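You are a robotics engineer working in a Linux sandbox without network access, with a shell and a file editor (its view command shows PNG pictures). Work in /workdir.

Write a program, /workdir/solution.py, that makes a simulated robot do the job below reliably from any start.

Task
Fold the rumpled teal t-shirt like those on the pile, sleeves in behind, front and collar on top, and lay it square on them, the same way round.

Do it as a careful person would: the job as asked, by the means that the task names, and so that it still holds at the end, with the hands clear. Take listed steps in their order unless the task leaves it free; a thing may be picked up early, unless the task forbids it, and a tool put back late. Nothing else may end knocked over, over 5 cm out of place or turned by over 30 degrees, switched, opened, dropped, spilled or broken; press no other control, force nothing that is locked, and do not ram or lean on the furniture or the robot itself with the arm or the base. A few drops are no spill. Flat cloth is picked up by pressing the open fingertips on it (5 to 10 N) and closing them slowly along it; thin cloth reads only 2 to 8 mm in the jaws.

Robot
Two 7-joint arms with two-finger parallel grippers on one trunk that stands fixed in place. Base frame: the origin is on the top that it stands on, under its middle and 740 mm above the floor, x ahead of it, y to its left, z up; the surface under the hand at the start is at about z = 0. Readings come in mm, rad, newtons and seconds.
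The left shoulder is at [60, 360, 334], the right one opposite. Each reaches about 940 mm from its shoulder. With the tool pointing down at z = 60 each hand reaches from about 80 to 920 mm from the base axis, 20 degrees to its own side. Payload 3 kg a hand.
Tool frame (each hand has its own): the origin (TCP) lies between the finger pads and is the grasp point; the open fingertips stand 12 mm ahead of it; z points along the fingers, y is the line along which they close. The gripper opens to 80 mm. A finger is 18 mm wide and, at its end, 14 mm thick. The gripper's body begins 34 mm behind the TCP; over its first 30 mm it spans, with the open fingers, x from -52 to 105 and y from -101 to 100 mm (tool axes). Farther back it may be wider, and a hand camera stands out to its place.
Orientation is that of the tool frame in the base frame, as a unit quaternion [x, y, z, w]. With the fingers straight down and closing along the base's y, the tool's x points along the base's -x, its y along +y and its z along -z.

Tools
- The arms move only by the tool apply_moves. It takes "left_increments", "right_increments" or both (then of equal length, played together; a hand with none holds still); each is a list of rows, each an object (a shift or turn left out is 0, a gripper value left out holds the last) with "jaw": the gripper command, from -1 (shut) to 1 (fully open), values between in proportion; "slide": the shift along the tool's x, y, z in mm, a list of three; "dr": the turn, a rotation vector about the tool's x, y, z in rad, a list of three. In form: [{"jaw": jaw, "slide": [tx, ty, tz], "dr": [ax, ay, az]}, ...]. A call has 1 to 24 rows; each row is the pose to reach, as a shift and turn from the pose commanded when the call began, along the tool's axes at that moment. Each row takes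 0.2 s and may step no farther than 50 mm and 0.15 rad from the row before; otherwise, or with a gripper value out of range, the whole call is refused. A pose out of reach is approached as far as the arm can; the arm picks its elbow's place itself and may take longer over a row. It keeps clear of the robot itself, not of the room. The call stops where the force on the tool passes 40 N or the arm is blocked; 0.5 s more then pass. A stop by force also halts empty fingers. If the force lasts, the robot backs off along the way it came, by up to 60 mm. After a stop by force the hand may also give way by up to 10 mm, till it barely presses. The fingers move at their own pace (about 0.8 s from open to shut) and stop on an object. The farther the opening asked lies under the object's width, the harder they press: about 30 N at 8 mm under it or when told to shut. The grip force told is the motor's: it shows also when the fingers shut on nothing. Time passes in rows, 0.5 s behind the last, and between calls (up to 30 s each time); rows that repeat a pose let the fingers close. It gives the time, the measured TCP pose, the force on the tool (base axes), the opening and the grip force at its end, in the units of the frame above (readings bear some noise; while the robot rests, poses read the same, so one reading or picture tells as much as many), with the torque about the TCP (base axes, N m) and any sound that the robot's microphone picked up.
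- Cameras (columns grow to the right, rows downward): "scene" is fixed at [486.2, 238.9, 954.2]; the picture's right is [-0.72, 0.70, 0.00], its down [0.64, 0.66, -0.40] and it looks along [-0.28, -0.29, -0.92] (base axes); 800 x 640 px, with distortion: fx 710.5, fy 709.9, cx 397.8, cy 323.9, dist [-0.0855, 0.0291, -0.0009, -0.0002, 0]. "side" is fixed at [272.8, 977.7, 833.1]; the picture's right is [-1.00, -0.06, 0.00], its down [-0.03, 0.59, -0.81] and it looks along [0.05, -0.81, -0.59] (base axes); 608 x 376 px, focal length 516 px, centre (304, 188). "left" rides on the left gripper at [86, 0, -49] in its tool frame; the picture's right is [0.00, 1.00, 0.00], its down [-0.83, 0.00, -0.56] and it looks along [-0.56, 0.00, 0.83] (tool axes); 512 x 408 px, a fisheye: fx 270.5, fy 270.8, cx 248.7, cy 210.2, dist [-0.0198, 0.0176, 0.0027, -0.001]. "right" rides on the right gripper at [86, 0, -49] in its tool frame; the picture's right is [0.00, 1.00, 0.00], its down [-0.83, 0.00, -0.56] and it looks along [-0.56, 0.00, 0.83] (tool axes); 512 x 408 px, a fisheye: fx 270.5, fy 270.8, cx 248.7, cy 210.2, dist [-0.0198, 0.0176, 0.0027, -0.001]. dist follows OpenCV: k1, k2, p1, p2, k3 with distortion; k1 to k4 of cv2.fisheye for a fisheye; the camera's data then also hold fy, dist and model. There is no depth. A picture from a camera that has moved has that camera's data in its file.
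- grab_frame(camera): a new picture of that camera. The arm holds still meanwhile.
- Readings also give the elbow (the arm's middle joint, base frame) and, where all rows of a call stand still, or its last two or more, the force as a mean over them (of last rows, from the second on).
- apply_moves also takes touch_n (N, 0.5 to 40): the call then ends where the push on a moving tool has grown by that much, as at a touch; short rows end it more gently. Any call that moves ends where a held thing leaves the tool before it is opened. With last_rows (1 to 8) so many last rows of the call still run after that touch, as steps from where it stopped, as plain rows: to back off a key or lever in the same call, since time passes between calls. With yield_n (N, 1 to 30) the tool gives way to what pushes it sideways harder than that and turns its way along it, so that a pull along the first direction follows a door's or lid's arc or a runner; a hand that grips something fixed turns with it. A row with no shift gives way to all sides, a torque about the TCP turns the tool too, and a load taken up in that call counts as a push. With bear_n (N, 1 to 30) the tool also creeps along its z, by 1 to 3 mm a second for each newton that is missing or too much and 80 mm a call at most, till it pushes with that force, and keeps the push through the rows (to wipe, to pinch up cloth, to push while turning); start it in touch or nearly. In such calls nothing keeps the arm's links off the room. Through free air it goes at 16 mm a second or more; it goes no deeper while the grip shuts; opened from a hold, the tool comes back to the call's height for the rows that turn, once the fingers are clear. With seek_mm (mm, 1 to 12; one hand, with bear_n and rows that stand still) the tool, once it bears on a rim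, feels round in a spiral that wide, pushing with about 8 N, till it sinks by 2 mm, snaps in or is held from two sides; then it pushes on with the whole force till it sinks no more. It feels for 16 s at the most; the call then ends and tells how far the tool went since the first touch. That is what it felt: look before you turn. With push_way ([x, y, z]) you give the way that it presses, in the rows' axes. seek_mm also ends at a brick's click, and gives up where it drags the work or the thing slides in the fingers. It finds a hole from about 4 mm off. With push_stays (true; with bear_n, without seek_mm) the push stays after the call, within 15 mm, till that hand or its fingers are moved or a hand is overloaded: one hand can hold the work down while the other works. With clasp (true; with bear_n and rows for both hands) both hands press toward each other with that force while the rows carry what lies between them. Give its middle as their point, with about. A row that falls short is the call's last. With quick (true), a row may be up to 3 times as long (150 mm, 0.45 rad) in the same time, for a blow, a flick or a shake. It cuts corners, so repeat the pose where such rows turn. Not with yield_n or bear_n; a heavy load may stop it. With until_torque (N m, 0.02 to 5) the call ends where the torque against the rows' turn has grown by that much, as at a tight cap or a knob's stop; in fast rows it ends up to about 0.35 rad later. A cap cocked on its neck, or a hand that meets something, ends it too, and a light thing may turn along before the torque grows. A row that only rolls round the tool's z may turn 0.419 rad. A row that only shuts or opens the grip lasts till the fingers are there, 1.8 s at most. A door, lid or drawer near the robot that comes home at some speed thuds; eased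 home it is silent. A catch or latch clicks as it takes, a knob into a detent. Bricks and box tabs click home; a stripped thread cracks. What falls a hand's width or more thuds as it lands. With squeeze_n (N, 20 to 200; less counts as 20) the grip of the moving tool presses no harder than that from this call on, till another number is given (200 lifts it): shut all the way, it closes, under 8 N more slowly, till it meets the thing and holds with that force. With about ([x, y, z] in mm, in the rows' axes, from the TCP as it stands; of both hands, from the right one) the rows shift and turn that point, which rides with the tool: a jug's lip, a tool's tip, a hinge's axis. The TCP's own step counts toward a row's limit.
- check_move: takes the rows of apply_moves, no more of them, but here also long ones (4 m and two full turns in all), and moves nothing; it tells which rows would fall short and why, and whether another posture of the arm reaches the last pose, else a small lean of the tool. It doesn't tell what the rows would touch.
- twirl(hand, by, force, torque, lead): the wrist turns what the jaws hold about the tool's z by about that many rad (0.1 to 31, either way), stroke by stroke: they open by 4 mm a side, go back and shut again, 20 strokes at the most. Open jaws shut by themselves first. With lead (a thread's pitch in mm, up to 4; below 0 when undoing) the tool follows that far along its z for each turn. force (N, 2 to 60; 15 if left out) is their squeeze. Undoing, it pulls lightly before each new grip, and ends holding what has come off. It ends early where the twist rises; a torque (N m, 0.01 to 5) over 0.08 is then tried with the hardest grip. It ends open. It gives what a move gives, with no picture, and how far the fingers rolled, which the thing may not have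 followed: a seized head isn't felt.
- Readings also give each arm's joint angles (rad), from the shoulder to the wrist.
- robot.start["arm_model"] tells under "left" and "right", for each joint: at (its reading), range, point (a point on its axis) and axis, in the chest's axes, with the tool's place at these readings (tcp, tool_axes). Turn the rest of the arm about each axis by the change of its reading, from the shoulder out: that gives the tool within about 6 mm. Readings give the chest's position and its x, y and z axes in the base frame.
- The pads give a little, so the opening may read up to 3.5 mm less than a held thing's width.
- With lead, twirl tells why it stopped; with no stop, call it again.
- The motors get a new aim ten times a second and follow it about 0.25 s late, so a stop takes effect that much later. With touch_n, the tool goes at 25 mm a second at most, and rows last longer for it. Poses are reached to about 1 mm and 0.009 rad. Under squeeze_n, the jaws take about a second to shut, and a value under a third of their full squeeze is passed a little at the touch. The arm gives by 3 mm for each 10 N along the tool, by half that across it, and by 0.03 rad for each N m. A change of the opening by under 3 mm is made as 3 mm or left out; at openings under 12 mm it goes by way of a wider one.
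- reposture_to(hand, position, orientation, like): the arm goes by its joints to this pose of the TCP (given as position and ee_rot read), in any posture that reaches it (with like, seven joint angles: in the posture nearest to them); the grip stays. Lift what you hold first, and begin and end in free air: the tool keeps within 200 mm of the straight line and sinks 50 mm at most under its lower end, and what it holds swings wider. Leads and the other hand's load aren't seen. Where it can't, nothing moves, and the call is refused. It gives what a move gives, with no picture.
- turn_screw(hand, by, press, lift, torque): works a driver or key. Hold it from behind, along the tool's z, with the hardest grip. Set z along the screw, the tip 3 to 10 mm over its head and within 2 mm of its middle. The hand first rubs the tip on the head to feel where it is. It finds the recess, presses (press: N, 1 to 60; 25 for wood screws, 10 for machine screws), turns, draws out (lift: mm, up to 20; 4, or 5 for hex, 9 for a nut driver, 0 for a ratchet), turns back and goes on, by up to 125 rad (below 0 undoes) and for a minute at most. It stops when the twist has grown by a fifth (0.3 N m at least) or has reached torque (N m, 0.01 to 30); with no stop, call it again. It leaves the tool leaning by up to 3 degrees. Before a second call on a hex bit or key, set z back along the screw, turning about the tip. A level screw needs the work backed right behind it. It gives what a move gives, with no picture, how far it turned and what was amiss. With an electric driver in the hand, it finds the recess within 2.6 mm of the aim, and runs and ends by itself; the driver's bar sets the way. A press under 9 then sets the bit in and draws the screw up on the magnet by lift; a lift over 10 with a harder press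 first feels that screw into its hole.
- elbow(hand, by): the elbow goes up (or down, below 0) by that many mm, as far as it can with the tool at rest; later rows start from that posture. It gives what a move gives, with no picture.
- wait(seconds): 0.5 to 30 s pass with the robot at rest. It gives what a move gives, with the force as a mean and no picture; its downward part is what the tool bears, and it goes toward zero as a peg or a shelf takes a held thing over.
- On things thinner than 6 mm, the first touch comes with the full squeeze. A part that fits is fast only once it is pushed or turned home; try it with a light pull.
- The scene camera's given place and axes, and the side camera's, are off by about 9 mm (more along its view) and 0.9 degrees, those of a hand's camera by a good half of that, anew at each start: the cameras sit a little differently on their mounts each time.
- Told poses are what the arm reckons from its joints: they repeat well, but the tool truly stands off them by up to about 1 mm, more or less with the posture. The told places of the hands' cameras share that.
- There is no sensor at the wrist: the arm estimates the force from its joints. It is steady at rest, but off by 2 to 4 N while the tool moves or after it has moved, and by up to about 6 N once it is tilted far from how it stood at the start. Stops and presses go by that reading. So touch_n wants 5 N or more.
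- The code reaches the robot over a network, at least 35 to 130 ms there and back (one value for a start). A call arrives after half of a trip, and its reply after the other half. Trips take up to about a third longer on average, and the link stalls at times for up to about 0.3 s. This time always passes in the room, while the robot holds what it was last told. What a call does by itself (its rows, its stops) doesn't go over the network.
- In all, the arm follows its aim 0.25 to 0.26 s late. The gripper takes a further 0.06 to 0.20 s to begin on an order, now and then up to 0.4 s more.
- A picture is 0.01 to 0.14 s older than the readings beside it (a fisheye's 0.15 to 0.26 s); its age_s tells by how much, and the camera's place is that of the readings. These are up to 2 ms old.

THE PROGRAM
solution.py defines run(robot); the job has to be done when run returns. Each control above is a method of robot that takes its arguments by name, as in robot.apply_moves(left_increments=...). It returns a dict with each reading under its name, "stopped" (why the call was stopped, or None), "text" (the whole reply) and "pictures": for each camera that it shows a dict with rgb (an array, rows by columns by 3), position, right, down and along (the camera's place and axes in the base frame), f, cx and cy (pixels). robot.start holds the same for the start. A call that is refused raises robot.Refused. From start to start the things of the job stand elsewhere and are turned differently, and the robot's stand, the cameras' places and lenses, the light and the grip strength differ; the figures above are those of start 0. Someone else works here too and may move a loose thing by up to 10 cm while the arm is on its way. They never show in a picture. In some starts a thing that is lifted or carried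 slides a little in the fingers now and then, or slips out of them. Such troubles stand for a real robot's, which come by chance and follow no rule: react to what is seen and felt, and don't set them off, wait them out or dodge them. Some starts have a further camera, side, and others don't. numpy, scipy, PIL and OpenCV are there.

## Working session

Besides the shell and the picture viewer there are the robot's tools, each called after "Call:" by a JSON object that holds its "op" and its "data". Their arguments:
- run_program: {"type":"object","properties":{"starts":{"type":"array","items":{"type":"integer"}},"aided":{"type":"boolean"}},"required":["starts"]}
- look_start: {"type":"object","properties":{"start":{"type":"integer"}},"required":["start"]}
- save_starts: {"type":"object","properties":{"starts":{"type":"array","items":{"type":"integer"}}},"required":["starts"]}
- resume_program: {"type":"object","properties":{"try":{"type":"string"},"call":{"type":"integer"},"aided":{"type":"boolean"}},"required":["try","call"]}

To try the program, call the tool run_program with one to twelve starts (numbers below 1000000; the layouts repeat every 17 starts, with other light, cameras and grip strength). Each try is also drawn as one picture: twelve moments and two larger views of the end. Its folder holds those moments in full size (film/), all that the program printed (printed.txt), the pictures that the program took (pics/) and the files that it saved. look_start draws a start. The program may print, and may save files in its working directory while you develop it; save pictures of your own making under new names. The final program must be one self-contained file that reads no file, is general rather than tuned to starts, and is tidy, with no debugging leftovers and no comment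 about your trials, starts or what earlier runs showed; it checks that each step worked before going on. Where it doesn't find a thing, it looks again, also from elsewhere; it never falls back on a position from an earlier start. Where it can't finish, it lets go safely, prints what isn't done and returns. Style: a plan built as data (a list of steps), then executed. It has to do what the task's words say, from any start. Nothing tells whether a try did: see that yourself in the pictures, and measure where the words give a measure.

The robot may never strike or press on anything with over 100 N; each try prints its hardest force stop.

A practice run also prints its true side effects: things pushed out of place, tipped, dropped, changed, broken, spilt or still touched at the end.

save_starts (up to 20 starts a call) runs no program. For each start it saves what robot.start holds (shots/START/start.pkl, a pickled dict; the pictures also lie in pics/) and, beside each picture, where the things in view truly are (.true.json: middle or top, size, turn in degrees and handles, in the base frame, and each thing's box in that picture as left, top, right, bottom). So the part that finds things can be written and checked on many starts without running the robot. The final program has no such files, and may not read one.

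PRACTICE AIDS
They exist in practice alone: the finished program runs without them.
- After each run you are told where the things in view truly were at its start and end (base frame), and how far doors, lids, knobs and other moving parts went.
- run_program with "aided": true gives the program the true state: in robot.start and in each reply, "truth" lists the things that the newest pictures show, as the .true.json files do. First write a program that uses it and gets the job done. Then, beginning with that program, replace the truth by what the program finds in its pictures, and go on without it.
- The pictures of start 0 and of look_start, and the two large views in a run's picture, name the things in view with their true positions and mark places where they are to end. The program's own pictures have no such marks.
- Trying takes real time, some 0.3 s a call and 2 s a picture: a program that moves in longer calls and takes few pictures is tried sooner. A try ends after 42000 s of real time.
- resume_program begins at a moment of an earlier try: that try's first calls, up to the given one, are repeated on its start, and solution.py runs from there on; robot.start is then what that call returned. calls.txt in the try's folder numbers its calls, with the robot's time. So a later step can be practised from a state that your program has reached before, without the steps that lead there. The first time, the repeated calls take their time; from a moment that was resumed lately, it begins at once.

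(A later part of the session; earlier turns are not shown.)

```bash
cd /workdir && cat src/1_head.py src/2_vision.py src/3_shapes.py
```

```text
"""Folds the rumpled t-shirt like those on the pile and lays it square on them.

The shirt is hung by its hem and laid out front up. It is turned over about one side's fold line,
which makes the first side fold; the other side is folded in; the collar half goes over the hem half.
The packet is then taken by its open end and laid on the pile. Every step begins with a look.
Lengths are in mm and angles in degrees, in the base frame.
"""
from collections import namedtuple
from contextlib import suppress

import cv2
import numpy as np
from scipy import ndimage
from scipy.spatial.transform import Rotation

HANDS = ('left', 'right')
SIDE = {'left': 1, 'right': -1}
SHOULDER = {'left': np.array([60., 360., 334.]), 'right': np.array([60., -360., 334.])}

HEM_LENGTH = 304
CANDLE = 133    # from the top of the collar to the middle of the printed candle
FLAT = 3        # height of cloth that lies on the table


class Trouble(Exception):
    """A step did not work."""


def way(degrees):
    return np.array([np.cos(np.radians(degrees)), np.sin(np.radians(degrees))])


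def heading(v):
    return np.degrees(np.arctan2(v[1], v[0]))


def left_of(v):
    return np.array([-v[1], v[0]])


def size(v):
    return np.linalg.norm(v, axis=-1)


def unit(v):
    return v / size(v)


def at(xy, z):
    return np.array([xy[0], xy[1], z], float)


def wrapped(degrees):
    return (degrees + 180) % 360 - 180


class Frame:
    """Axes on the table: u along a heading, v to the left of it."""

    def __init__(self, origin, degrees):
        self.origin, self.degrees = np.array(origin, float), degrees
        self.u, self.v = way(degrees), way(degrees + 90)

    def point(self, u, v):
        return self.origin + np.multiply.outer(u, self.u) + np.multiply.outer(v, self.v)

    def coords(self, points):
        return (points - self.origin) @ self.u, (points - self.origin) @ self.v

    def moved(self, u=0., v=0., turn=0.):
        return Frame(self.point(u, v), self.degrees + turn)


# ---------------------------------------------------------------- pictures

CELL = 2.
GRID = np.stack(np.meshgrid(np.arange(80, 720, CELL), np.arange(-720, 560, CELL), indexing='ij'), -1)


def cells(points):
    """Where points of the table lie in a map of it, as (rows, columns)."""
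    return np.moveaxis((np.asarray(points) - GRID[0, 0]) / CELL, -1, 0)


def read_map(chart, points):
    return ndimage.map_coordinates(chart.astype(np.float32), cells(points), order=1, mode='nearest')


def area(mask):
    return mask.sum() * CELL ** 2


def disc(radius):
    width = 2 * int(radius / CELL) + 1
    return cv2.getStructuringElement(cv2.MORPH_ELLIPSE, (width, width))


def grown(mask, by):
    change = cv2.dilate if by > 0 else cv2.erode
    return change(mask.astype(np.uint8), disc(abs(by))) > 0


def pieces(mask, least_area):
    """The connected parts of a map with their holes filled, largest first."""
    labels, count = ndimage.label(mask)
    areas = np.bincount(labels.ravel(), minlength=count + 1)[1:] * CELL ** 2
    return [ndimage.binary_fill_holes(labels == i + 1) for i in np.argsort(-areas) if areas[i] >= least_area]


def outline(mask):
    """The border of a map's largest part, counterclockwise and evenly spaced."""
    found, _ = cv2.findContours(mask.astype(np.uint8), cv2.RETR_EXTERNAL, cv2.CHAIN_APPROX_NONE)
    border = max(found, key=len)[:, 0, ::-1] * CELL + GRID[0, 0]
    if cv2.contourArea(border.astype(np.float32), oriented=True) < 0:
        border = border[::-1]
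    return spaced(ndimage.gaussian_filter1d(border, 1, axis=0, mode='wrap'), CELL)


def spaced(polygon, step):
    ring = np.vstack([polygon, polygon[:1]])
    run = np.r_[0, np.cumsum(size(np.diff(ring, axis=0)))]
    return np.stack([np.interp(np.arange(0, run[-1], step), run, column) for column in ring.T], -1)


class View:
    """A picture from a hand's fisheye camera, which can be laid out on a level plane."""

    def __init__(self, picture, hand, opening, mount=np.zeros(6), wood=None):
        self.picture, self.hand, self.opening = picture, hand, opening
        self.set_mount(mount)
        light = np.log(cv2.GaussianBlur(picture['rgb'].astype(np.float32), (0, 0), 0.7) + 3)
        self.grey = light.mean(-1)
        tints = np.diff(light, axis=-1)
        self.wood = self.wood_tint(tints) if wood is None else wood
        self.green, self.blue = np.moveaxis(tints - self.wood, -1, 0)

    def wood_tint(self, tints):
        """The table's tint in this camera: that of the reddest large share of what lies below it."""
        bench = GRID[50:220:3, 160:500:3]
        samples = self.sample(tints, bench, 0)[self.sees(bench, 0)]
        if len(samples) < 50:
            samples = tints.reshape(-1, 2)
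        return np.median(samples[samples[:, 0] < np.percentile(samples[:, 0], 10) + 0.2], axis=0)

    def set_mount(self, mount):
        """Corrects the camera's told place by a shift and a turn in its own axes."""
        told = np.array([self.picture[axis] for axis in ('right', 'down', 'along')], float)
        self.position = np.array(self.picture['position'], float) + mount[:3] @ told
        self.axes = Rotation.from_rotvec(mount[3:] @ told).apply(told)

    def rays(self, points, z):
        places = np.concatenate([points, np.full(points.shape[:-1] + (1,), float(z))], -1)
        return places - self.position

    def pixels(self, points, z):
        x, y, depth = np.moveaxis(self.rays(points, z) @ self.axes.T, -1, 0)
        off_axis = np.hypot(x, y) + 1e-9
        angle = np.minimum(np.arctan2(off_axis, depth), 1.4)
        bent = angle * (1 + sum(k * angle ** (2 * i + 2) for i, k in enumerate(self.picture['dist'])))
        return (self.picture['cx'] + self.picture['f'] * x / off_axis * bent,
                self.picture['cy'] + self.picture['fy'] * y / off_axis * bent, angle)

    def sample(self, image, points, z):
        column, row, _ = self.pixels(points, z)
        return cv2.remap(image, column.astype(np.float32), row.astype(np.float32), cv2.INTER_LINEAR)

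    def sees(self, points, z):
        """Which points lie in the picture and are not behind the hand's own fingers."""
        column, row, angle = self.pixels(points, z)
        height, width = self.grey.shape
        x, y, depth = np.moveaxis(self.rays(points, z) @ self.axes.T, -1, 0)
        between_fingers = np.abs(x) < (self.opening / 2 - 12) / 105 * depth
        return ((column > 3) & (column < width - 4) & (row > 3) & (row < height - 4) & (angle < 1.05)
                & ((y < 0.25 * depth) | (between_fingers & (y < 0.6 * depth))))

    def colours(self, z):
        """Maps of where it shows teal cloth and where bare wood, on the plane at height z."""
        seen = self.sees(GRID, z)
        green, blue = self.sample(self.green, GRID, z), self.sample(self.blue, GRID, z)
        return seen & (green > 0.29) & (blue > 0.1) & (blue < 0.62), seen & (green < 0.27) & (blue < 0.2)

    def specks(self, z):
        """Map of the small pale patches that it shows on the plane at height z, such as a shirt's print."""
        labels, _ = ndimage.label(self.sees(GRID, z) & (self.sample(self.green, GRID, z) < 0.27))
        return (np.bincount(labels.ravel()) * CELL ** 2 < 6000)[labels] & (labels > 0)


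def teal_map(views, z):
    """Where the views agree on teal cloth at height z."""
    teal, wood = np.any([view.colours(z) for view in views], axis=0)
    return grown(grown(teal & ~wood, -2), 2)


def grain(view, points, blur):
    """The table's grain as a view shows it, where that is usable, and how it changes with the mount."""
    wood = (np.abs(view.sample(view.green, points, 0)) < 0.1) & (np.abs(view.sample(view.blue, points, 0)) < 0.14)
    usable = ndimage.binary_erosion(ndimage.binary_closing(wood) & view.sees(points, 0), iterations=3).astype(np.float32)

    def smooth(chart, width):
        return cv2.GaussianBlur(chart * usable, (0, 0), width) / (cv2.GaussianBlur(usable, (0, 0), width) + 1e-4)

    grey = view.sample(view.grey, points, 0)
    band = smooth(grey, blur) - smooth(grey, 2.5 * blur)
    band /= np.sqrt(smooth(band ** 2, 12) + 1e-5)
    rays = view.rays(points, 0)
    slope = np.stack(np.gradient(band, points[1, 0, 0] - points[0, 0, 0]), -1)
    pull = np.concatenate([slope, -(slope * rays[..., :2]).sum(-1, keepdims=True) / rays[..., 2:]], -1)
    change = -np.concatenate([pull @ view.axes.T, np.cross(rays, pull) @ view.axes.T], -1)
    return band, ndimage.binary_erosion(usable, iterations=2) * (-rays[..., 2] / size(rays)) ** 2, change


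def calibrate(views, far_edge):
    """The hand cameras' errors of mounting, from how the table's grain matches between views."""
    points = np.stack(np.meshgrid(np.arange(140, far_edge - 15, 3.), np.arange(-420, 440, 3.), indexing='ij'), -1)
    mounts, stiffness = np.zeros(12), np.diag(np.tile(np.repeat([1 / 3.5 ** 2, 1 / 0.007 ** 2], 3), 2))
    first = [6 * HANDS.index(view.hand) for view in views]
    for blur in (4, 4, 3, 3, 2, 2, 1.5, 1.5, 1, 1, 1):
        maps = [grain(view, points, blur) for view in views]
        normal, pull = stiffness.copy(), stiffness @ mounts
        for i, (band_a, weight_a, change_a) in enumerate(maps):
            for j, (band_b, weight_b, change_b) in enumerate(maps[:i]):
                both = weight_a * weight_b > 0
                miss = (band_a - band_b)[both]
                rows = np.zeros((len(miss), 12))
                rows[:, first[i]:first[i] + 6] += change_a[both]
                rows[:, first[j]:first[j] + 6] -= change_b[both]
                weighted = rows.T * ((weight_a * weight_b)[both] / (1 + miss ** 2) / (4 * blur ** 2))
                normal += weighted @ rows
                pull += weighted @ miss
        mounts -= 1.5 * np.linalg.solve(normal, pull)
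        for view, k in zip(views, first):
            view.set_mount(mounts[k:k + 6])
    return dict(zip(HANDS, mounts.reshape(2, 6)))


def table_edges(views):
    """The x of the table's far edge and the y of its right edge: where the wood gives way to the floor."""
    paler = []
    for view in views:
        bare = view.sees(GRID, 0) & (view.sample(view.green, GRID, 0) < 0.25)
        paler.append(np.ma.array(view.sample(view.blue, GRID, 0), mask=~bare))
    paler = np.ma.median(np.ma.stack(paler), axis=0)

    def step(profile, places, least):
        rise = ndimage.gaussian_filter1d(np.interp(np.arange(len(places)), *np.ma.nonzero(profile + 9),
                                                   profile.compressed()), 3, order=1) * (np.abs(places) > least)
        return places[rise.argmax()] if rise.max() > 0.005 else places[-1]

    xs, ys = GRID[:, 0, 0], GRID[0, :, 1]
    far = step(np.ma.median(paler[:, np.abs(ys) < 350], axis=1), xs, 450)
    right = step(np.ma.median(paler[(xs > 250) & (xs < far - 10)][:, ys < 0], axis=0)[::-1], ys[ys < 0][::-1], 300)
    return far, right


# ---------------------------------------------------------------- shapes

def straight(xs, ys, slack=3.):
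    """Offset and slope of the line that most of the points follow."""
    good = np.isfinite(ys)
    xs, ys = xs[good], ys[good]
    if len(xs) < 4:
        raise Trouble('an edge of the cloth is out of sight')
    slopes = np.tan(np.radians(np.arange(-25, 25.1, 0.5)))
    offsets = ys - slopes[:, None] * xs
    cost = np.minimum(np.abs(offsets[:, :, None] - offsets[:, None, :]), slack).sum(-1)
    row, column = np.unravel_index(cost.argmin(), cost.shape)
    near = np.abs(offsets[row] - offsets[row, column]) < slack
    return np.polyfit(xs[near], ys[near], 1)[::-1] if near.sum() > 2 else (offsets[row, column], slopes[row])


class Shape:
    """A piece of cloth seen from above."""

    def __init__(self, mask, views=(), z=FLAT):
        self.mask, self.border = mask, outline(mask)
        self.printed = print_map(views, self, z) if views else np.zeros_like(mask)
        self.area, self.centre = area(mask), GRID[mask].mean(0)

    def reach(self, frame, axis, sign, places):
        """How far it reaches toward one end of the frame's axis, at places on the other axis."""
        u, v = frame.coords(self.border)
        out, across = (u, v) if axis == 'u' else (v, u)
        near = np.abs(across - np.reshape(places, (-1, 1))) < CELL * 1.5
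        far = np.where(near, sign * out, -np.inf).max(-1) + CELL / 2
        return np.where(np.isfinite(far), sign * far, np.nan)

    def side(self, frame, sign, first, last):
        places = np.linspace(first, last, 40)
        return straight(places, self.reach(frame, 'v', sign, places))

    def end(self, frame, sign, v, half_width=8):
        """The u of one of its ends, about a given v."""
        found = self.reach(frame, 'u', sign, np.linspace(v - half_width, v + half_width, 9))
        if not np.isfinite(found).any():
            raise Trouble('an end of the cloth is not where it should be')
        return np.nanmedian(found)

    def squared(self, frame, first, last):
        """The frame moved onto the line midway between the two sides, and the width between them."""
        for _ in range(2):
            left, right = self.side(frame, 1, first, last), self.side(frame, -1, first, last)
            frame = frame.moved(0, (left[0] + right[0]) / 2, np.degrees(np.arctan((left[1] + right[1]) / 2)))
        return frame, left[0] - right[0] + (left[1] - right[1]) * (first + last) / 2

    def has_moved(self, views, pile):
        """Whether views from close by show wood where it lay, or cloth where there was none."""
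        wrong = np.zeros_like(self.mask)
        for view in views:
            teal, wood = view.colours(FLAT)
            offsets = GRID - view.position[:2]
            hidden = np.any([read_map(grown(self.mask, 14) | (pile.gap(GRID) < 14), GRID - offsets * z / view.position[2])
                             for z in (0, 20, 45)], axis=0)
            wrong |= (size(offsets) < 190) & ((wood & grown(self.mask, -12)) | (teal & ~hidden))
        wrong = grown(wrong & ~grown(self.printed, 12), -4)
        note('moved?', area(wrong))  #dbg
        return area(wrong) > 300


def print_map(views, shape, z):
    """Where a piece of cloth shows the pale print of the shirt's front."""
    shares = [np.ma.array(view.specks(z), mask=~view.sees(GRID, z)) for view in views]
    return (np.ma.mean(np.ma.stack(shares), axis=0).filled(0) >= 0.5) & grown(shape.mask, -8)


class Pile:
    """The folded shirts. The frame lies in their middle, with u from the collar to the fold."""
    TOP = 42

    def __init__(self, views):
        choices = []
        for mask in pieces(grown(grown(ndimage.binary_fill_holes(teal_map(views, self.TOP - 10)), -14), 14), 25000):
            shape = Shape(mask, views, self.TOP - 4)
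            centre, sides, degrees = cv2.minAreaRect(shape.border.astype(np.float32))
            if area(shape.printed) > 400 and max(sides) < 290 and shape.area > 0.85 * sides[0] * sides[1]:
                frame = Frame(centre, degrees + 90 * (sides[1] > sides[0]))
                frame = frame.moved(turn=180 * (frame.coords(GRID[shape.printed].mean(0))[0] < 0))
                choices.append((shape.centre[1], shape, frame))
        if not choices:
            raise Trouble('the pile is not to be seen')
        _, self.shape, frame = max(choices, key=lambda choice: choice[0])
        frame, self.width = self.shape.squared(frame, -70, 85)
        fold, collar = self.shape.end(frame, 1, 0, 60), frame.coords(self.shape.border)[0].min() - 2 * CELL
        self.length = fold - collar
        self.frame = Frame(frame.point((fold + collar) / 2, 0), wrapped(frame.degrees))

    def gap(self, points):
        """How far points lie outside the pile."""
        beyond = np.abs(np.stack(self.frame.coords(points), -1)) - [self.length / 2, self.width / 2]
        return size(np.maximum(beyond, 0)) + np.minimum(beyond.max(-1), 0)

    def has_moved(self, views):
        """Whether the views show bare wood where it stood."""
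        wood = np.any([view.colours(self.TOP - 10)[1] for view in views], axis=0)
        bared = grown(wood & grown(self.shape.mask, -8) & ~grown(self.shape.printed, 14), -2)
        note('pile moved?', area(bared))  #dbg
        return area(bared) > 300


def loose_shirt(views, pile):
    found = pieces(teal_map(views, FLAT) & (pile.gap(GRID) > 12) & (GRID[..., 1] < pile.frame.origin[1] + 100), 20000)
    if not found:
        raise Trouble('the shirt is not to be seen')
    return Shape(found[0], views)


def straight_runs(border, slack=3.5):
    """Start and count of the longest straight stretch of a border from each of its points on."""
    twice, runs = np.vstack([border, border]), []
    for start in range(0, len(border), 2):
        count = 20
        while count < len(border) // 2:
            run = twice[start:start + count + 2] - twice[start]
            if np.ptp(run @ left_of(unit(run[-1]))) > slack:
                break
            count += 2
        runs.append((start, count))
    return runs


def find_hem(shape):
    """Where to pinch the hem's two ends, the heading out of the hem, and how much hem lies between.

    The hem is the longest straight edge. Where a part of it is doubled under, its corner is the
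    tip that looks out from beneath the cloth a little farther on.
    """
    border = shape.border
    start, count = max(straight_runs(border), key=lambda run: run[1])
    note('hem run', count * CELL, shape.area)  #dbg
    ring = np.roll(border, -start, axis=0)
    middle = ring[count // 6:count - count // 6]
    frame = Frame(middle.mean(0), heading(middle[-1] - middle[0]) - 90)
    offset, slope = straight(*frame.coords(middle)[::-1])
    frame = frame.moved(offset + CELL / 2, 0, -np.degrees(np.arctan(slope)))
    ends = {hand: shape.side(frame, side, -30, -8)[0] for hand, side in SIDE.items()}
    missing = HEM_LENGTH - (ends['left'] - ends['right'])
    places = {hand: frame.point(-8, ends[hand] - 18 * side) for hand, side in SIDE.items()}
    span = ends['left'] - ends['right'] - 36
    back, on = np.roll(border, 8, axis=0) - border, np.roll(border, -8, axis=0) - border
    bend = wrapped(heading(on.T) - heading(-back.T))
    tips = []
    for hand in HANDS if missing > 35 else ():
        apart = size(border - frame.point(0, ends[hand]))
        tips += [(bend[i], hand, i) for i in np.flatnonzero((apart > 0.5 * missing) & (apart < missing + 15))]
    if tips and max(tips)[0] > 50:
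        _, hand, i = max(tips)
        places[hand] = border[i] + 2 * unit(unit(back[i]) + unit(on[i]))
        span = HEM_LENGTH - 30
    return places, wrapped(frame.degrees), span


def find_chest(shape, about=None):
    """The frame of a shirt that lies front up, from its printed candle: u runs from the collar to the hem."""
    candles = pieces(grown(grown(shape.printed, -10), 10), 600)
    if not candles:
        raise Trouble('the front of the shirt is not on top')
    candle = GRID[candles[0]].mean(0)
    frame = Frame(candle, heading(shape.centre - candle) if about is None else about)
    u, v = frame.coords(GRID)
    flame = shape.printed & (u < -31) & (u > -65) & (np.abs(v) < 30)
    if area(flame) > 60:
        frame = Frame(candle, heading(candle - GRID[flame].mean(0)))
    return frame.moved(-CANDLE)


def print_height(views, shape, heights):
    """The height at which the views agree best on where a shirt's print lies."""
    return max(heights, key=lambda z: area(np.all([shape.mask] + [view.specks(z) for view in views], axis=0)))
```

```bash
cd /workdir && cat src/4_arms.py
```

```text
# ---------------------------------------------------------------- arms

Pose = namedtuple('Pose', 'position turn opening')
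OPEN, SHUT = 80, 0
TOUCH = 19    # TCP height at which the open fingertips are just over cloth on the table
BODY = [(x, y, -34) for x in (-30, 30) for y in (-100, 100)] + [(105, 0, -34)]


def pointing(yaw, lean=(0, 0)):
    """The tool pointing down and turned by yaw, with its top leant so far along x and y."""
    tilt = Rotation.from_rotvec(np.radians([-lean[1], lean[0], 0]))
    return tilt * Rotation.from_euler('z', yaw, degrees=True) * Rotation.from_quat([0, 1, 0, 0])


def abreast(places, facing, z, spread=0, back=0, opening=None):
    """Both hands at their places, cameras outward, fingers closing along the heading that they face.

    Their tops lean apart by spread and backward by back; these and z may be given for each hand.
    """
    poses = {}
    for hand, place, *each in zip(HANDS, places, *(np.broadcast_to(value, 2) for value in (z, spread, back))):
        height, apart, behind = each
        lean = SIDE[hand] * apart * way(facing + 90) - behind * way(facing)
        poses[hand] = Pose(at(place, height), pointing(facing - 90 * SIDE[hand], lean), opening)
    return poses


def pair(frame, width, z, spread=0, back=0, opening=None):
    return abreast(frame.point(0, np.array([width, -width]) / 2), frame.degrees, z, spread, back, opening)


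def between(poses):
    """The frame midway between the hands, facing square to the line that joins them."""
    left, right = (poses[hand].position[:2] for hand in HANDS)
    return Frame((left + right) / 2, heading(left - right) - 90)


def parted(poses, by):
    """Each hand moved so far away from the other."""
    apart = by * between(poses).v
    return {hand: shifted(poses, SIDE[hand] * apart)[hand] for hand in HANDS}


def shifted(poses, by=(0, 0), up=0, opening=None):
    return {hand: Pose(pose.position + at(by, up), pose.turn, pose.opening if opening is None else opening)
            for hand, pose in poses.items()}


def within_reach(hand, pose, floor):
    """The pose, tilted no more than it takes for the arm to reach it, and raised till the hand clears the floor."""
    arm, along = pose.position - SHOULDER[hand], pose.turn.apply([0, 0, 1])
    tilts = Rotation.from_rotvec(np.outer(np.radians(np.arange(-60, 60.1, 0.5)), unit(np.cross(along, arm))))
    ahead = tilts.apply(along) @ arm
    wrist = np.hypot(ahead - 207, np.sqrt(np.maximum(arm @ arm - ahead ** 2, 0)) - 88)
    beyond = np.maximum(np.maximum(236 - wrist, wrist - 698), 0)
    turn = tilts[np.argmin(beyond + 0.1 * tilts.magnitude())] * pose.turn
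    lowest = floor + 5 - turn.apply(BODY)[:, 2].min()
    return Pose(at(pose.position, max(pose.position[2], lowest)), turn, pose.opening)


class Slip(Trouble):
    """The cloth has left the fingers."""


class Blocked(Trouble):
    """A hand did not get where it was sent."""


class Arms:
    def __init__(self, robot):
        self.robot, self.readings = robot, dict(robot.start)
        self.asked = {hand: OPEN if self.opening(hand) > 12 else SHUT for hand in HANDS}
        self.floor = 0     # height of what lies under the hands
        self.trail = []    # the way that held cloth has come

    def opening(self, hand):
        return self.readings[hand + '_opening']

    def holds(self, hand):
        return self.asked[hand] == SHUT and self.opening(hand) > 0.7

    def poses(self, hands=HANDS):
        return {hand: Pose(np.array(self.readings[hand + '_position'], float),
                           Rotation.from_quat(self.readings[hand + '_ee_rot']), self.asked[hand]) for hand in hands}

    def picture(self, hand):
        return self.robot.grab_frame(camera=hand)['pictures'][hand]

    def send(self, tracks, **options):
        """Plays up to 24 poses for each hand and tells how far the hands end from each of them."""
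        rows = {}
        for hand, now in self.poses(tracks).items():
            undo = now.turn.inv()
            rows[hand + '_increments'] = [
                dict(slide=undo.apply(pose.position - now.position).tolist(),
                     dr=(undo * pose.turn).as_rotvec().tolist(), jaw=float(pose.opening / 40 - 1))
                for pose in tracks[hand]]
        try:
            self.readings.update(self.robot.apply_moves(**rows, **options))
        except self.robot.Refused as refusal:
            raise Blocked(f'a move was refused ({refusal})')
        self.asked.update({hand: track[-1].opening for hand, track in tracks.items()})
        return np.max([size([pose.position - now.position for pose in tracks[hand]])
                       for hand, now in self.poses(tracks).items()], axis=0)

    def play(self, tracks, **options):
        """Plays tracks of any length. A stop for sliding cloth is passed over while the fingers still hold it."""
        holding = [hand for hand in tracks if self.holds(hand) and tracks[hand][-1].opening == SHUT]
        for _ in range(8):
            misses = self.send({hand: track[:24] for hand, track in tracks.items()}, **options)
            stop, reached = self.readings['stopped'], len(misses) - 1
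            if not all(map(self.holds, holding)):
                raise Slip('the cloth slipped out of the fingers')
            if stop and 'held thing' in str(stop):
                reached = len(misses) - 1 - misses[::-1].argmin()
            elif stop or misses[-1] > 25:
                raise Blocked(f'a hand did not get through ({stop or "out of reach"})')
            tracks = {hand: track[reached:] for hand, track in tracks.items()}
            if not stop and all(len(track) == 1 for track in tracks.values()):
                return
        raise Blocked('the hands keep being stopped')

    def on_the_way(self, hand, start, goal, share):
        turn = start.turn * Rotation.from_rotvec((start.turn.inv() * goal.turn).as_rotvec() * share)
        return within_reach(hand, Pose(start.position + (goal.position - start.position) * share, turn, goal.opening),
                            self.floor)

    def go(self, *waypoints, step=40, quick=False, rest=0):
        """Moves in straight lines through waypoints, by step mm a row, and rests some rows at the last."""
        starts = self.poses(waypoints[0])
        tracks = {hand: [pose] for hand, pose in starts.items()}
        swing, shares = (0.3 if quick else 0.135), np.linspace(0, 1, 9)
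        for waypoint in waypoints:
            goals = {hand: goal._replace(opening=starts[hand].opening) if goal.opening is None else goal
                     for hand, goal in waypoint.items()}
            lines = [track[-1:] + [self.on_the_way(hand, starts[hand], goals[hand], share) for share in shares[1:]]
                     for hand, track in tracks.items()]
            rows = np.cumsum([0] + list(np.max(
                [[max(size(b.position - a.position) / step, (a.turn.inv() * b.turn).magnitude() / swing, 1e-3)
                  for a, b in zip(line, line[1:])] for line in lines], axis=0)))
            for share in np.interp(np.linspace(0, rows[-1], int(rows[-1] + 0.999) + 1)[1:], rows, shares):
                for hand, track in tracks.items():
                    pose, before = self.on_the_way(hand, starts[hand], goals[hand], share), track[-1].turn
                    turn = (before.inv() * pose.turn).as_rotvec()
                    track.append(pose._replace(turn=before * Rotation.from_rotvec(
                        turn * min(1, 1.06 * swing / (size(turn) + 1e-9)))))
            starts = goals
        self.play({hand: track[1:] + track[-1:] * rest for hand, track in tracks.items()}, quick=quick)

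    def travel(self, *waypoints):
        """Goes quickly through free air. Hands that change places, or get in each other's way, first part."""
        now, goal = between(self.poses()), between(waypoints[0])
        turn = wrapped(goal.degrees - now.degrees)
        halfway = Frame(np.maximum((now.origin + goal.origin) / 2, (400, -200)), now.degrees + turn / 2)
        try:
            self.go(*[pair(halfway, 320, 250, spread=12)] * int(abs(turn) > 50), *waypoints, step=90, quick=True, rest=1)
        except Blocked:
            for hand, pose in pair(Frame((450, halfway.origin[1]), 20), 440, 300, spread=8).items():
                self.go({hand: pose})
            self.go(*waypoints, rest=1)

    def pinch(self, poses, inward):
        """Presses the open fingers on the cloth and closes them along it; an empty hand tries farther inward."""
        self.trail = [shifted(poses, up=4, opening=SHUT)]
        for _ in range(3):
            self.go(shifted(poses, up=12), poses)
            tracks = {}
            for hand, pose in self.poses(poses).items():
                closing = list(np.linspace(pose.opening, 13, CLOSING)[1:]) + [SHUT] * 3
                tracks[hand] = [pose] * 5 + [
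                    Pose(pose.position + pose.turn.apply([1.5 * (-1) ** row, 0, 0]), pose.turn, opening)
                    for row, opening in enumerate(closing)]
            self.send(tracks, bear_n=PRESS)
            for _ in range(3):
                if self.readings['stopped'] or max(map(self.opening, poses)) > 12:
                    self.send({hand: [pose._replace(opening=SHUT)] for hand, pose in self.poses(poses).items()})
            poses = {hand: pose for hand, pose in shifted(poses, 8 * inward).items() if not self.holds(hand)}
            if not poses:
                return
            self.go(shifted(poses, up=25))
        raise Trouble('the fingers do not get hold of the cloth')

    def carry(self, *waypoints, step=34, rest=0):
        self.go(*waypoints, step=step, rest=rest)
        self.trail += waypoints

    def lay(self, *waypoints, step):
        """Lays held cloth down. Once begun, that is finished as well as can be; the next look tells how well."""
        try:
            self.go(*waypoints, step=step)
        except (Slip, Blocked):
            with suppress(Slip, Blocked):
                self.go(waypoints[-1], step=step)
            if max(pose.position[2] for pose in self.poses().values()) > self.floor + 100:
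                raise

    def release(self, toward, sweep, up=60, opening=30):
        """Opens the fingers on the side toward a heading, and lets the other finger roll the pinched edge out."""
        self.trail = []
        now, toward = shifted(self.poses(), opening=opening), way(toward)
        aside = min(opening / 2 - 2, sweep)
        with suppress(Blocked):
            self.go(*[shifted(now, toward * aside * share) for share in (0.2, 0.6, 1)], shifted(now, toward * sweep),
                    shifted(now, toward * (sweep + 5), 12), shifted(now, toward * (sweep + 5), 24), step=13)
        self.go(shifted(self.poses(), up=up - 24, opening=opening))

    def put_back(self):
        """Takes held cloth back along the way it came, lets go of it and lifts the hands clear."""
        for waypoint in self.trail[::-1] if any(map(self.holds, HANDS)) else ():
            with suppress(Slip, Blocked):
                self.go(waypoint)
        self.trail, self.floor = [], 0
        opened = shifted(self.poses(), opening=50)
        for waypoints in ([opened] * 3, [shifted(opened, up=100)]):
            with suppress(Blocked):
                self.go(*waypoints, rest=2)


CLOSING, PRESS = 6, 7
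```

```bash
cd /workdir && cat src/5_steps.py; cat dbg.py; cat build.sh
```

```text
# ---------------------------------------------------------------- the job

def overhead(centre):
    """Poses from which the two hand cameras together see all about a place."""
    x, y = np.clip(centre, (340, -300), (480, 230))
    return abreast([(x, y + 190), (max(x, 400), y - 190)], 0, 310, spread=-10, opening=OPEN)


class Job:
    """What is known of the room and the cloth, as of the last look."""

    def __init__(self, robot):
        self.arms, self.cameras = Arms(robot), {hand: {} for hand in HANDS}
        self.far = self.right = None    # the table's edges
        self.pile = self.shirt = None
        self.frame = self.width = None    # how the shirt lies, as the last check found it
        self.spreads = 0

    def take_views(self):
        return [View(self.arms.picture(hand), hand, self.arms.opening(hand), **self.cameras[hand]) for hand in HANDS]

    def look(self, centre):
        """Finds the whole outline of the shirt, adding views from elsewhere while it is cut off or hidden."""
        views = []
        for elsewhere in ((0, 130), (0, -260), (0, 0)):
            self.arms.travel(overhead(centre))
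            views += self.take_views()
            try:
                self.shirt = loose_shirt(views, self.pile)
            except Trouble:
                centre = centre + elsewhere
                continue
            rim = outline(grown(self.shirt.mask, 6))[None]
            unseen = rim[~np.any([view.sees(rim, FLAT) for view in views], axis=0)]
            if len(unseen) < 25:
                return
            centre = (self.shirt.centre + unseen.mean(0)) / 2
        raise Trouble('the whole shirt is not to be seen')

    def look_at_pile(self):
        views = []
        for aside in (0, -110, 110):
            self.arms.travel(overhead(self.pile.frame.origin + (0, aside)))
            views += self.take_views()
            with suppress(Trouble):
                self.pile = Pile(views)
                return
        raise Trouble('the pile is not to be seen')

    def take_hold(self, poses, inward, wide=0):
        """Pinches the cloth, after a look from close by that it still lies where it was seen."""
        self.arms.travel(shifted(parted(poses, wide), up=130), shifted(poses, up=60))
        if self.shirt.has_moved(self.take_views(), self.pile):
            raise Trouble('the shirt has been moved')
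        self.arms.pinch(poses, inward)


VIEWPOINTS = [
    {'left': Pose(at((340, 210), 340), pointing(0), OPEN),
     'right': Pose(at((360, -230), 340), pointing(0), OPEN)},
    {'left': Pose(at((430, 330), 280), pointing(-45, (0, -5)), OPEN),
     'right': Pose(at((430, -200), 230), pointing(45, (0, 5)), OPEN)},
    overhead((420, -180)), overhead((380, 200)), overhead((360, -300)),
]


def survey(job):
    """Sees the table from several places, and with that sets the cameras right and finds pile and shirt."""
    pictures = job.arms.robot.start['pictures']
    views = [] if job.pile else [View(pictures[hand], hand, OPEN) for hand in HANDS if hand in pictures]
    for count, poses in enumerate(VIEWPOINTS, 1):
        job.arms.go(poses, step=90, quick=True, rest=2)
        views += job.take_views()
        if count < 3:
            continue
        mounts = calibrate(views, table_edges(views)[0])
        job.far, job.right = table_edges(views)
        for hand in HANDS:
            job.cameras[hand] = dict(mount=mounts[hand], wood=np.median([v.wood for v in views if v.hand == hand], 0))
        with suppress(Trouble):
            job.pile = Pile(views)
            job.shirt = loose_shirt(views, job.pile)
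            note('table', job.far, job.right, 'pile', job.pile.frame.origin, job.pile.frame.degrees, job.pile.length, job.pile.width)  #dbg
            return
    raise Trouble('the pile or the shirt is not to be seen')


def check_found(job):
    """The shirt can be spread out from a hem that points away from the pile if it lies front up, else from any other."""
    _, outward, span = find_hem(job.shirt)
    front_up = area(job.shirt.printed) > 1500
    if job.shirt.area < 55000 or not 200 < span < 295 or not (-135 < outward < -45 if front_up else -60 < outward < 120):
        raise Trouble('no hem lies where both hands can take it')


def spread_out(job):
    """Hangs the shirt by its hem and draws it out along the table, front up and collar toward the pile."""
    places, outward, span = find_hem(job.shirt)
    places, facing = [places[hand] for hand in HANDS], outward
    if area(job.shirt.printed) > 1500:
        places, facing = places[::-1], outward + 180
    poses = abreast(places, facing, TOUCH, spread=3, opening=36)
    job.take_hold(poses, -way(outward), wide=20)
    hem, x = between(poses).origin, min(job.far - 18, 570) - span / 2
    first = min(job.pile.shape.border[:, 1].min() - 3, 120)
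    last = max(first - 445, job.right + 25, -440)
    note('hem', places, facing, span, 'lay', x, first, last)  #dbg
    job.arms.carry(pair(Frame(hem - 30 * way(outward), facing), size(places[0] - places[1]), 120, spread=6),
                   pair(Frame((x, (hem[1] + first) / 2 - 45), max(facing, 45)), span, 450, spread=15),
                   pair(Frame((x, first), 90), span, 440, spread=15), step=42)
    shot('hang')  #dbg
    xs = max(x - span / 2, 276 if last < -270 else 0), x + span / 2
    job.arms.lay(pair(Frame((x, (first + last) / 2), 90), span, 235, spread=15, back=(-10, 0)),
                 abreast([(x, 0.2 * first + 0.8 * last) for x in xs], 90, 110, spread=(-6, 15), back=(-12, -6)),
                 abreast([(x, last) for x in xs], 90, 26, spread=(-12, 12), back=(-15, -10)), step=42)
    shot('laid')  #dbg
    job.arms.release(-90, HEM_SWEEP, up=100)
    job.spreads += 1
    job.look(np.array([x, last + 195]))


def check_spread(job):
    """A hem that has rolled up a little is worth one more try."""
    frame = job.frame = find_chest(job.shirt)
    length, width = job.shirt.end(frame, 1, 0, 80), job.shirt.squared(frame, 230, 380)[1]
    note('flat', frame.origin, frame.degrees, length, width, job.shirt.area)  #dbg
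    if abs(wrapped(frame.degrees + 90)) > 25 or length < (405 if job.spreads == 1 else 380) or width < 240:
        raise Trouble('the shirt does not lie flat')


def strip_place(job):
    """The frame of the first fold's line, from the collar's end on, with the shirt on the table and off the pile."""
    x_hem, x_collar = min(job.far - 268, 345), max(job.far - 340, 205)
    across = np.linspace(-10, 240, 26)
    for y in np.arange(40, -220, -5):
        frame = Frame((x_collar, y), heading((x_hem - x_collar, -345)))
        frame = frame.moved(0, -45 * frame.u[0])
        gap = job.pile.gap(frame.point(np.interp(across, (-10, 50, 140, 240), (12, 0, 0, 25)), across)).min()
        if gap >= 75 or (gap >= 25 and frame.point(430, 0)[1] < job.right + 20):
            break
    return frame


def turn_over(job):
    """Hangs the shirt by the fold line of its far side and lays it on its front, that side now folded in.

    The fingers open wide, so that they gather the back of the shirt along with its front.
    """
    frame, shirt, arms = job.frame, job.shirt, job.arms
    hem = shirt.end(frame, 1, HALF, 30) - TURN_INSET
    side = np.dot(shirt.side(frame, 1, 250, hem), (1, hem))
    places = frame.point(np.array([45, hem]), np.array([HALF + 3, side - (149 - HALF - 3)]))
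    span = size(places[0] - places[1]) + 6
    grip = Frame(places.mean(0), heading(places[0] - places[1]) - 90)
    job.take_hold(pair(grip, span - 6, TOUCH, spread=-4, opening=TURN_OPENING), -grip.u)
    strip = strip_place(job)
    fold = strip.moved(45 + span / 2, 0, 90)
    note('turn', places, 'side', side, 'strip', strip.origin, strip.degrees)  #dbg
    arms.carry(pair(grip.moved(-70), span, 170, spread=-4), pair(grip.moved(-130), span, 375, spread=-4),
               pair(fold.moved(360), span, 370, spread=-4), step=38, rest=1)
    shot('up', HANDS)  #dbg
    arms.lay(pair(fold.moved(85), span, 85, spread=-4),
             pair(fold.moved(TURN_OPENING / 2 - 4), span, 24, spread=-6, back=(12, 0)), step=32)
    arms.release(fold.degrees + 180, TURN_SWEEP, opening=50)
    job.look(strip.point(215, 150))


def check_turned(job):
    shirt, frame = job.shirt, Frame(job.shirt.centre, -82)
    offset, slope = shirt.side(frame, -1, -130, 190)
    frame = frame.moved(0, offset, np.degrees(np.arctan(slope)))
    frame = job.frame = frame.moved(shirt.end(frame, -1, 40))
    length = shirt.end(frame, 1, 120, 60)
    width = np.nanmedian(shirt.reach(frame, 'v', 1, np.linspace(250, length - 30, 20)))
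    note('turned', frame.origin, frame.degrees, 'length', length, 'width', width, 'out', frame.coords(shirt.border)[1].min(), 'print', area(shirt.printed))  #dbg
    if area(shirt.printed) > 800 or length < 385 or not 140 < width < 305 or frame.coords(shirt.border)[1].min() < -25:
        raise Trouble('the shirt does not lie flat on its front with one side folded in')


def fold_side(job):
    """Folds the far side in by its sleeve and its corner of the hem, drawing the shirt away from the robot."""
    frame, shirt = job.frame, job.shirt

    def on_table(us, vs):
        return np.minimum(vs, (job.far - 22 - frame.point(us, 0)[:, 0]) / frame.v[0])

    us = np.arange(30, 200, CELL)
    reach = on_table(us, ndimage.minimum_filter1d(np.nan_to_num(shirt.reach(frame, 'v', 1, us)), 15))
    sleeve = np.argmax(reach - 0.1 * np.abs(us - 80))
    hem = frame.coords(shirt.border[np.argmax(shirt.border @ (frame.u + frame.v))])[0] - 21
    us = np.array([us[sleeve], hem])
    vs = on_table(us, np.array([reach[sleeve], np.min(shirt.reach(frame, 'v', 1, [hem - 8, hem]))]) - 6)
    job.take_hold(abreast(frame.point(us, vs), frame.degrees + 90, TOUCH, spread=-4, opening=32), -frame.v)
    pull = np.clip(min(job.far - 208, 365) - frame.point(hem, 0)[0], 15, 70)
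    frame = frame.moved(hem, HALF + pull, -np.clip(frame.degrees + 87, 0, 10)).moved(-hem, -HALF)
    radii = vs - 2 * HALF - np.array(SIDE_SLACK) / 2
    note('side', us, vs, radii, 'pull', pull, 'aim', frame.origin, frame.degrees)  #dbg
    arc = [abreast(frame.point(us, vs - radii * (1 - np.cos(np.pi * share))), frame.degrees + 90,
                   TOUCH + 6 + np.array([7, 2]) * share + 0.78 * np.maximum(radii, 0) * np.sin(np.pi * share),
                   spread=-4, back=SIDE_LEAN * share) for share in (0, 0.2, 0.35, 0.5, 0.65, 0.8, 1)]
    job.arms.lay(*arc, step=30)
    job.arms.release(frame.degrees - 90, SIDE_SWEEP)
    job.look(frame.point(215, HALF))


def check_strip(job):
    shirt = job.shirt
    frame, job.width = shirt.squared(Frame(shirt.centre, 93), -180, 170)
    frame = job.frame = frame.moved(shirt.end(frame, -1, 0, 60))
    length, widest = shirt.end(frame, 1, 45, 10), np.ptp(frame.coords(shirt.border)[1])
    note('strip', frame.origin, frame.degrees, 'length', length, 'width', job.width, widest, 'print', area(shirt.printed))  #dbg
    if area(shirt.printed) > 800 or length < 385 or job.width < 140 or widest > 228:
        raise Trouble('the sides are not folded in evenly')


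def fold_across(job):
    """Rolls the collar half over the hem half, low enough for the sleeves to stay between the two."""
    frame, shirt, arms = job.frame, job.shirt, job.arms
    span = np.clip(job.width - 28, 148, 165)
    shoulders = np.array([shirt.end(frame, 1, side * span / 2) for side in (1, -1)])
    opening, inset = SHOULDER_GRIP
    grip, skew = frame.moved(shoulders.mean() - inset), np.degrees(np.arctan((shoulders[0] - shoulders[1]) / span))
    job.take_hold(pair(grip.moved(turn=-skew), span, TOUCH + 2, spread=14, back=SHOULDER_LEAN, opening=opening), -frame.u, wide=30)
    slides = np.arange(0, 220, 5)
    slide = slides[np.argmax(size(frame.point(slides + 20, span / 2) - SHOULDER['left'][:2]) < 735)]
    span += 2
    note('across', span, shoulders, 'slide', slide)  #dbg
    arms.carry(pair(grip.moved(slide - 35, 0, -skew), span, max(ROLL, 110 * (slide > 50)), spread=(15, 20)),
               pair(grip.moved(slide - 160), span, ROLL, spread=(15, 20)),
               pair(frame.moved(slide + 120, 0, skew), span, ROLL, spread=(15, 20)), step=30, rest=1)
    shot('rolled')  #dbg
    below = teal_map(job.take_views(), FLAT + 3) & (np.abs(frame.coords(GRID)[1]) < 130) & (job.pile.gap(GRID) > 0)
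    hem = frame.moved(Shape(below).end(frame, -1, 0, 60))
    note('hem now', frame.coords(hem.origin)[0])  #dbg
    end = hem.moved(inset + opening / 2, 0, skew)
    arms.lay(pair(end.moved(35), span, 70, spread=(15, 20)), pair(end, span, 30, spread=14), step=25)
    shot('folded')  #dbg
    arms.release(frame.degrees + 180, COLLAR_SWEEP, up=70)
    job.look(hem.point(110, 0))


def check_packet(job):
    shirt = job.shirt
    frame, job.width = shirt.squared(Frame(shirt.centre, 93), -75, 85)
    frame = job.frame = frame.moved(shirt.end(frame, 1, 0, 60))
    length = -frame.coords(shirt.border)[0].min()
    note('packet', frame.origin, frame.degrees, 'length', length, 'width', job.width, 'print', area(shirt.printed), 'area', shirt.area)  #dbg
    if not (170 < length < 280 and 140 < job.width < 240) or area(shirt.printed) < 800:
        raise Trouble('the shirt is not folded in half with its front on top')


def draped(hand, pose, along, floor):
    """The pose at which cloth is laid to its end. A hand that has to stay higher or tilt draws it less far."""
    for give in range(0, 44, 2):
        got = within_reach(hand, pose._replace(position=pose.position + at(give * along, 0)), floor)
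        off = got.position - pose.position + got.turn.apply([0, 0, 12]) - pose.turn.apply([0, 0, 12])
        if off[:2] @ along >= DRAPE * off[2]:
            break
    return got


def stack(job):
    """Takes the packet by its open end, sets its fold on the pile's and lays it down from there."""
    frame, pile, arms = job.frame, job.pile.frame.moved(turn=STACK_TURN), job.arms
    span = np.clip(job.width - 34, 148, 165)
    edge = np.mean([job.shirt.end(frame, -1, side * span / 2) for side in (1, -1)])
    grip, length = frame.moved(edge + STACK_OPENING / 2 - 12), -edge - STACK_OPENING + 24 + STACK_LENGTH
    job.take_hold(pair(grip, span, TOUCH + 7, spread=13, opening=STACK_OPENING), frame.u, wide=30)
    span += 2
    note('stack', span, edge, 'length', length)  #dbg
    arms.carry(pair(grip.moved(60), span, 130, spread=17), pair(grip.moved(150), span, 300, spread=17),
               pair(Frame((450, pile.origin[1] - 120), (grip.degrees + pile.degrees) / 2), span, 310, spread=17),
               pair(pile.moved(145), span, 300, spread=14), rest=1)
    where('carried')  #dbg
    if job.pile.has_moved(job.take_views()):
        raise Trouble('the pile has been moved')
    arms.floor = Pile.TOP + 24
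    end = {hand: draped(hand, pose, pile.u, arms.floor)
           for hand, pose in pair(pile.moved(job.pile.length / 2 - length), span, 78, spread=14).items()}
    arms.lay(pair(pile.moved(120), span, Pile.TOP + length, spread=14),
             pair(pile.moved(40), span, Pile.TOP + 0.8 * length, spread=14),
             pair(pile.moved(job.pile.length / 2 - length + 40), span, 118, spread=14), end, step=25)
    shot('placed')  #dbg
    arms.release(pile.degrees + 180, STACK_SWEEP, up=70, opening=44)
    arms.floor = 0
    arms.travel(pair(pile.moved(60), 200, 220, spread=10),
                pair(pile.moved(max(10, 385 - pile.origin[0])), 240, 320, opening=OPEN))


def check_stack(job):
    views, pile = job.take_views(), job.pile
    verdict()  #dbg
    found = pieces(teal_map(views, Pile.TOP + 10) & (pile.gap(GRID) < 80), 20000)
    if not found:
        raise Trouble('the pile is not to be seen')
    height = print_height(views, Shape(found[0]), range(Pile.TOP - 6, Pile.TOP + 50, 6))
    top = Shape(found[0], views, height)
    chest = find_chest(top, pile.frame.degrees)
    along, aside = pile.frame.coords(chest.point(CANDLE, 0))
    overhang, turn = pile.gap(top.border).max(), wrapped(chest.degrees - pile.frame.degrees)
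    note('laid on pile: height', height, 'candle', along, aside, 'turn', turn, 'overhang', overhang)  #dbg
    if height < Pile.TOP + 6 or not 0 < along < 65 or abs(aside) > 30 or abs(turn) > 25 or overhang > 35:
        raise Trouble('the shirt does not lie square on the pile')


HALF, SIDE_SLACK, SIDE_LEAN, SIDE_SWEEP, ROLL = 89, (34, 18), 8, 45, 85
TURN_INSET, TURN_OPENING, TURN_SWEEP = 50, 56, 2
SHOULDER_GRIP, SHOULDER_LEAN, COLLAR_SWEEP = (50, 14), 4, 55
HEM_SWEEP, STACK_TURN = 25, -2.5
STACK_OPENING, STACK_LENGTH, STACK_SWEEP, DRAPE = 58, 9, 12, 0.5

Step = namedtuple('Step', 'name do check')
PLAN = [
    Step('find the shirt and the pile', survey, check_found),
    Step('spread the shirt out, front up', spread_out, check_spread),
    Step('turn it over with one side folded in', turn_over, check_turned),
    Step('fold the other side in', fold_side, check_strip),
    Step('fold the collar half over the hem half', fold_across, check_packet),
    Step('lay it on the pile', stack, check_stack),
]
MOST_SETBACKS = 5


def take_stock(job, failed):
    """Looks again after a step has failed, and tells how many steps of the plan hold good."""
    if job.shirt is None:
        return 0
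    job.look_at_pile()
    job.look(job.shirt.centre)
    for done in range(min(failed + 1, len(PLAN) - 1), 0, -1):
        with suppress(Trouble):
            PLAN[done - 1].check(job)
            return done
    raise Trouble('the shirt lies in a way from which no step can go on')


def run(robot):
    job, done, setbacks = Job(robot), 0, 0
    begin(job)  #dbg
    while done < len(PLAN):
        step = PLAN[done]
        try:
            step.do(job)
            shot('END ' + step.do.__name__, ('scene', 'side'))  #dbg
            step.check(job)
            done += 1
        except Trouble as trouble:
            shot('TROUBLE ' + str(trouble), ('scene', 'side', 'left', 'right'))  #dbg
            print(f'Setback in "{step.name}": {trouble}.')
            setbacks += 1
            job.arms.put_back()
            try:
                if setbacks > MOST_SETBACKS:
                    raise Trouble('too many setbacks')
                done = take_stock(job, done)
                note('GOING ON with', done)  #dbg
            except Trouble as trouble:
                print(f'Not done ({trouble}):', '; '.join(step.name for step in PLAN[done:]) + '.')
                return
    print('The shirt lies folded on the pile.')


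# ---------------------------------------------------------------- development only
import time, pickle
np.set_printoptions(precision=1, suppress=True, linewidth=250)
LOG = open('log.txt', 'w'); JOB = None; T0 = time.time(); TRUTH = {}


def note(*a):
    print(*[round(float(x), 3) if isinstance(x, (float, np.floating)) else x for x in a], file=LOG, flush=True)


def where(tag):
    r = JOB.arms.readings
    note(f"[{r['t']:.1f} r{time.time() - T0:.0f} c{CALLS[0]}] {tag}", *[f"| {h[0]} {np.round(r[h + '_position']).astype(int).tolist()} Fz{r[h + '_ft_force'][2]:.0f} o{r[h + '_opening']:.1f}" for h in HANDS],
         '| q', *[np.round(r[h + '_joint angles'], 1).tolist() for h in HANDS])


def keep_truth(reply):
    T = reply.get('truth') or []
    for t in (T['things'] if isinstance(T, dict) else T): TRUTH[t['name']] = t


def shot(tag, cams=('side',)):
    for c in cams:
        try: JOB.arms.robot.grab_frame(camera=c)
        except Exception: pass
    where(tag); t = TRUTH.get('teal t-shirt')
    if t: note('   own', np.array(t['own_corners']).astype(int).tolist(), 'neck', np.array(t['neck']).astype(int).tolist(), 'top', t['top_z'])


CALLS = [0]


class Spy:
    def __init__(s, robot): s.r = robot; s.start = robot.start; s.Refused = robot.Refused

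    def __getattr__(s, name):
        def call(**kw):
            o = getattr(s.r, name)(**kw); CALLS[0] += 1; keep_truth(o)
            if name != 'grab_frame':
                odd = [l for l in o['text'].split('\n') if not l.startswith(('t:', 'left_', 'right_', 'chest', 'left joints', 'right joints'))]
                if odd or o['stopped']: note('  NOTE', o['stopped'], ' / '.join(odd)[:300])
                if 'bear_n' in kw: JOB.arms.readings.update(o); where('pinched')
            else: note('  pic', CALLS[0], kw['camera']) if kw['camera'] in HANDS else None
            return o
        return call


def begin(job):
    global JOB
    JOB = job; keep_truth(job.arms.robot.start); job.arms.robot = Spy(job.arms.robot)
    t = TRUTH.get('teal t-shirt'); k = None
    if t:
        C = [(337,-287),(334,-299),(315,-378),(341,-99),(336,-301),(357,-290),(316,-267),(296,-102),(337,-299),(300,-157),(316,-314),(294,-145),(309,-135),(341,-336),(297,-153),(386,-312),(370,-323)]
        k = int(np.argmin([np.hypot(t['centre'][0] - a, t['centre'][1] - b) for a, b in C]))
    var = VARIANTS(k); globals().update(var); note('layout', k, var)


def verdict():
    t, p = TRUTH.get('teal t-shirt'), TRUTH.get('folded teal t-shirt')
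    if not (t and p): return
    F = Frame(p['centre'][:2], p['yaw'] - 90); c = lambda q: np.round(np.array(F.coords(np.array(q)[..., :2])).T).astype(int).tolist()
    k = np.array(t['corners'])[:, :2]; e = k[1] - k[0]
    note('VERDICT centre', c(t['centre']), 'turn', round((heading(e) - F.degrees + 45) % 90 - 45, 1), 'box', np.round([size(e), size(k[2] - k[1])]), 'top', t['top_z'],
         'neck', c(t['neck']), t['neck'][2], 'own', c(t['own_corners']), 'open', t['lies_open'])
#!/bin/bash
# build.sh [variant file]: development build; build.sh final: the tidy program
if [ "$1" = final ]; then cat src/[1-5]*.py | grep -v '#dbg' > solution.py
else cat src/[1-5]*.py dbg.py exp/${1:-v0}.py > solution.py; fi
```

```bash
cd /workdir && ./build.sh v0 && cat exp/v0.py && python -c "import ast;ast.parse(open('solution.py').read())" && ls runs
```

```text
def VARIANTS(k): return {}
002_start3
003_start11
003_start14
003_start3
003_start7
004_start0
004_start1
004_start11
004_start13
004_start14
004_start2
004_start3
004_start4
004_start5
004_start6
004_start7
004_start9
005_start0
005_start1
005_start12
005_start14
005_start2
005_start3
005_start7
005_start9
006_start0
006_start1
006_start11
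006_start12
006_start13
006_start14
006_start16
006_start2
006_start3
006_start6
006_start7
006_start9
007_start19
007_start20
007_start21
007_start22
007_start24
007_start25
007_start26
007_start27
007_start29
007_start30
007_start31
007_start32
008_start34
008_start35
008_start36
008_start37
008_start40
008_start41
008_start43
008_start45
008_start46
008_start47
008_start48
008_start50
009_start51
009_start52
009_start53
009_start54
009_start57
009_start58
009_start60
009_start62
009_start63
009_start64
009_start65
009_start67
010_start70
010_start71
010_start72
010_start73
010_start74
010_start75
010_start77
010_start78
010_start80
010_start81
010_start82
010_start83
```

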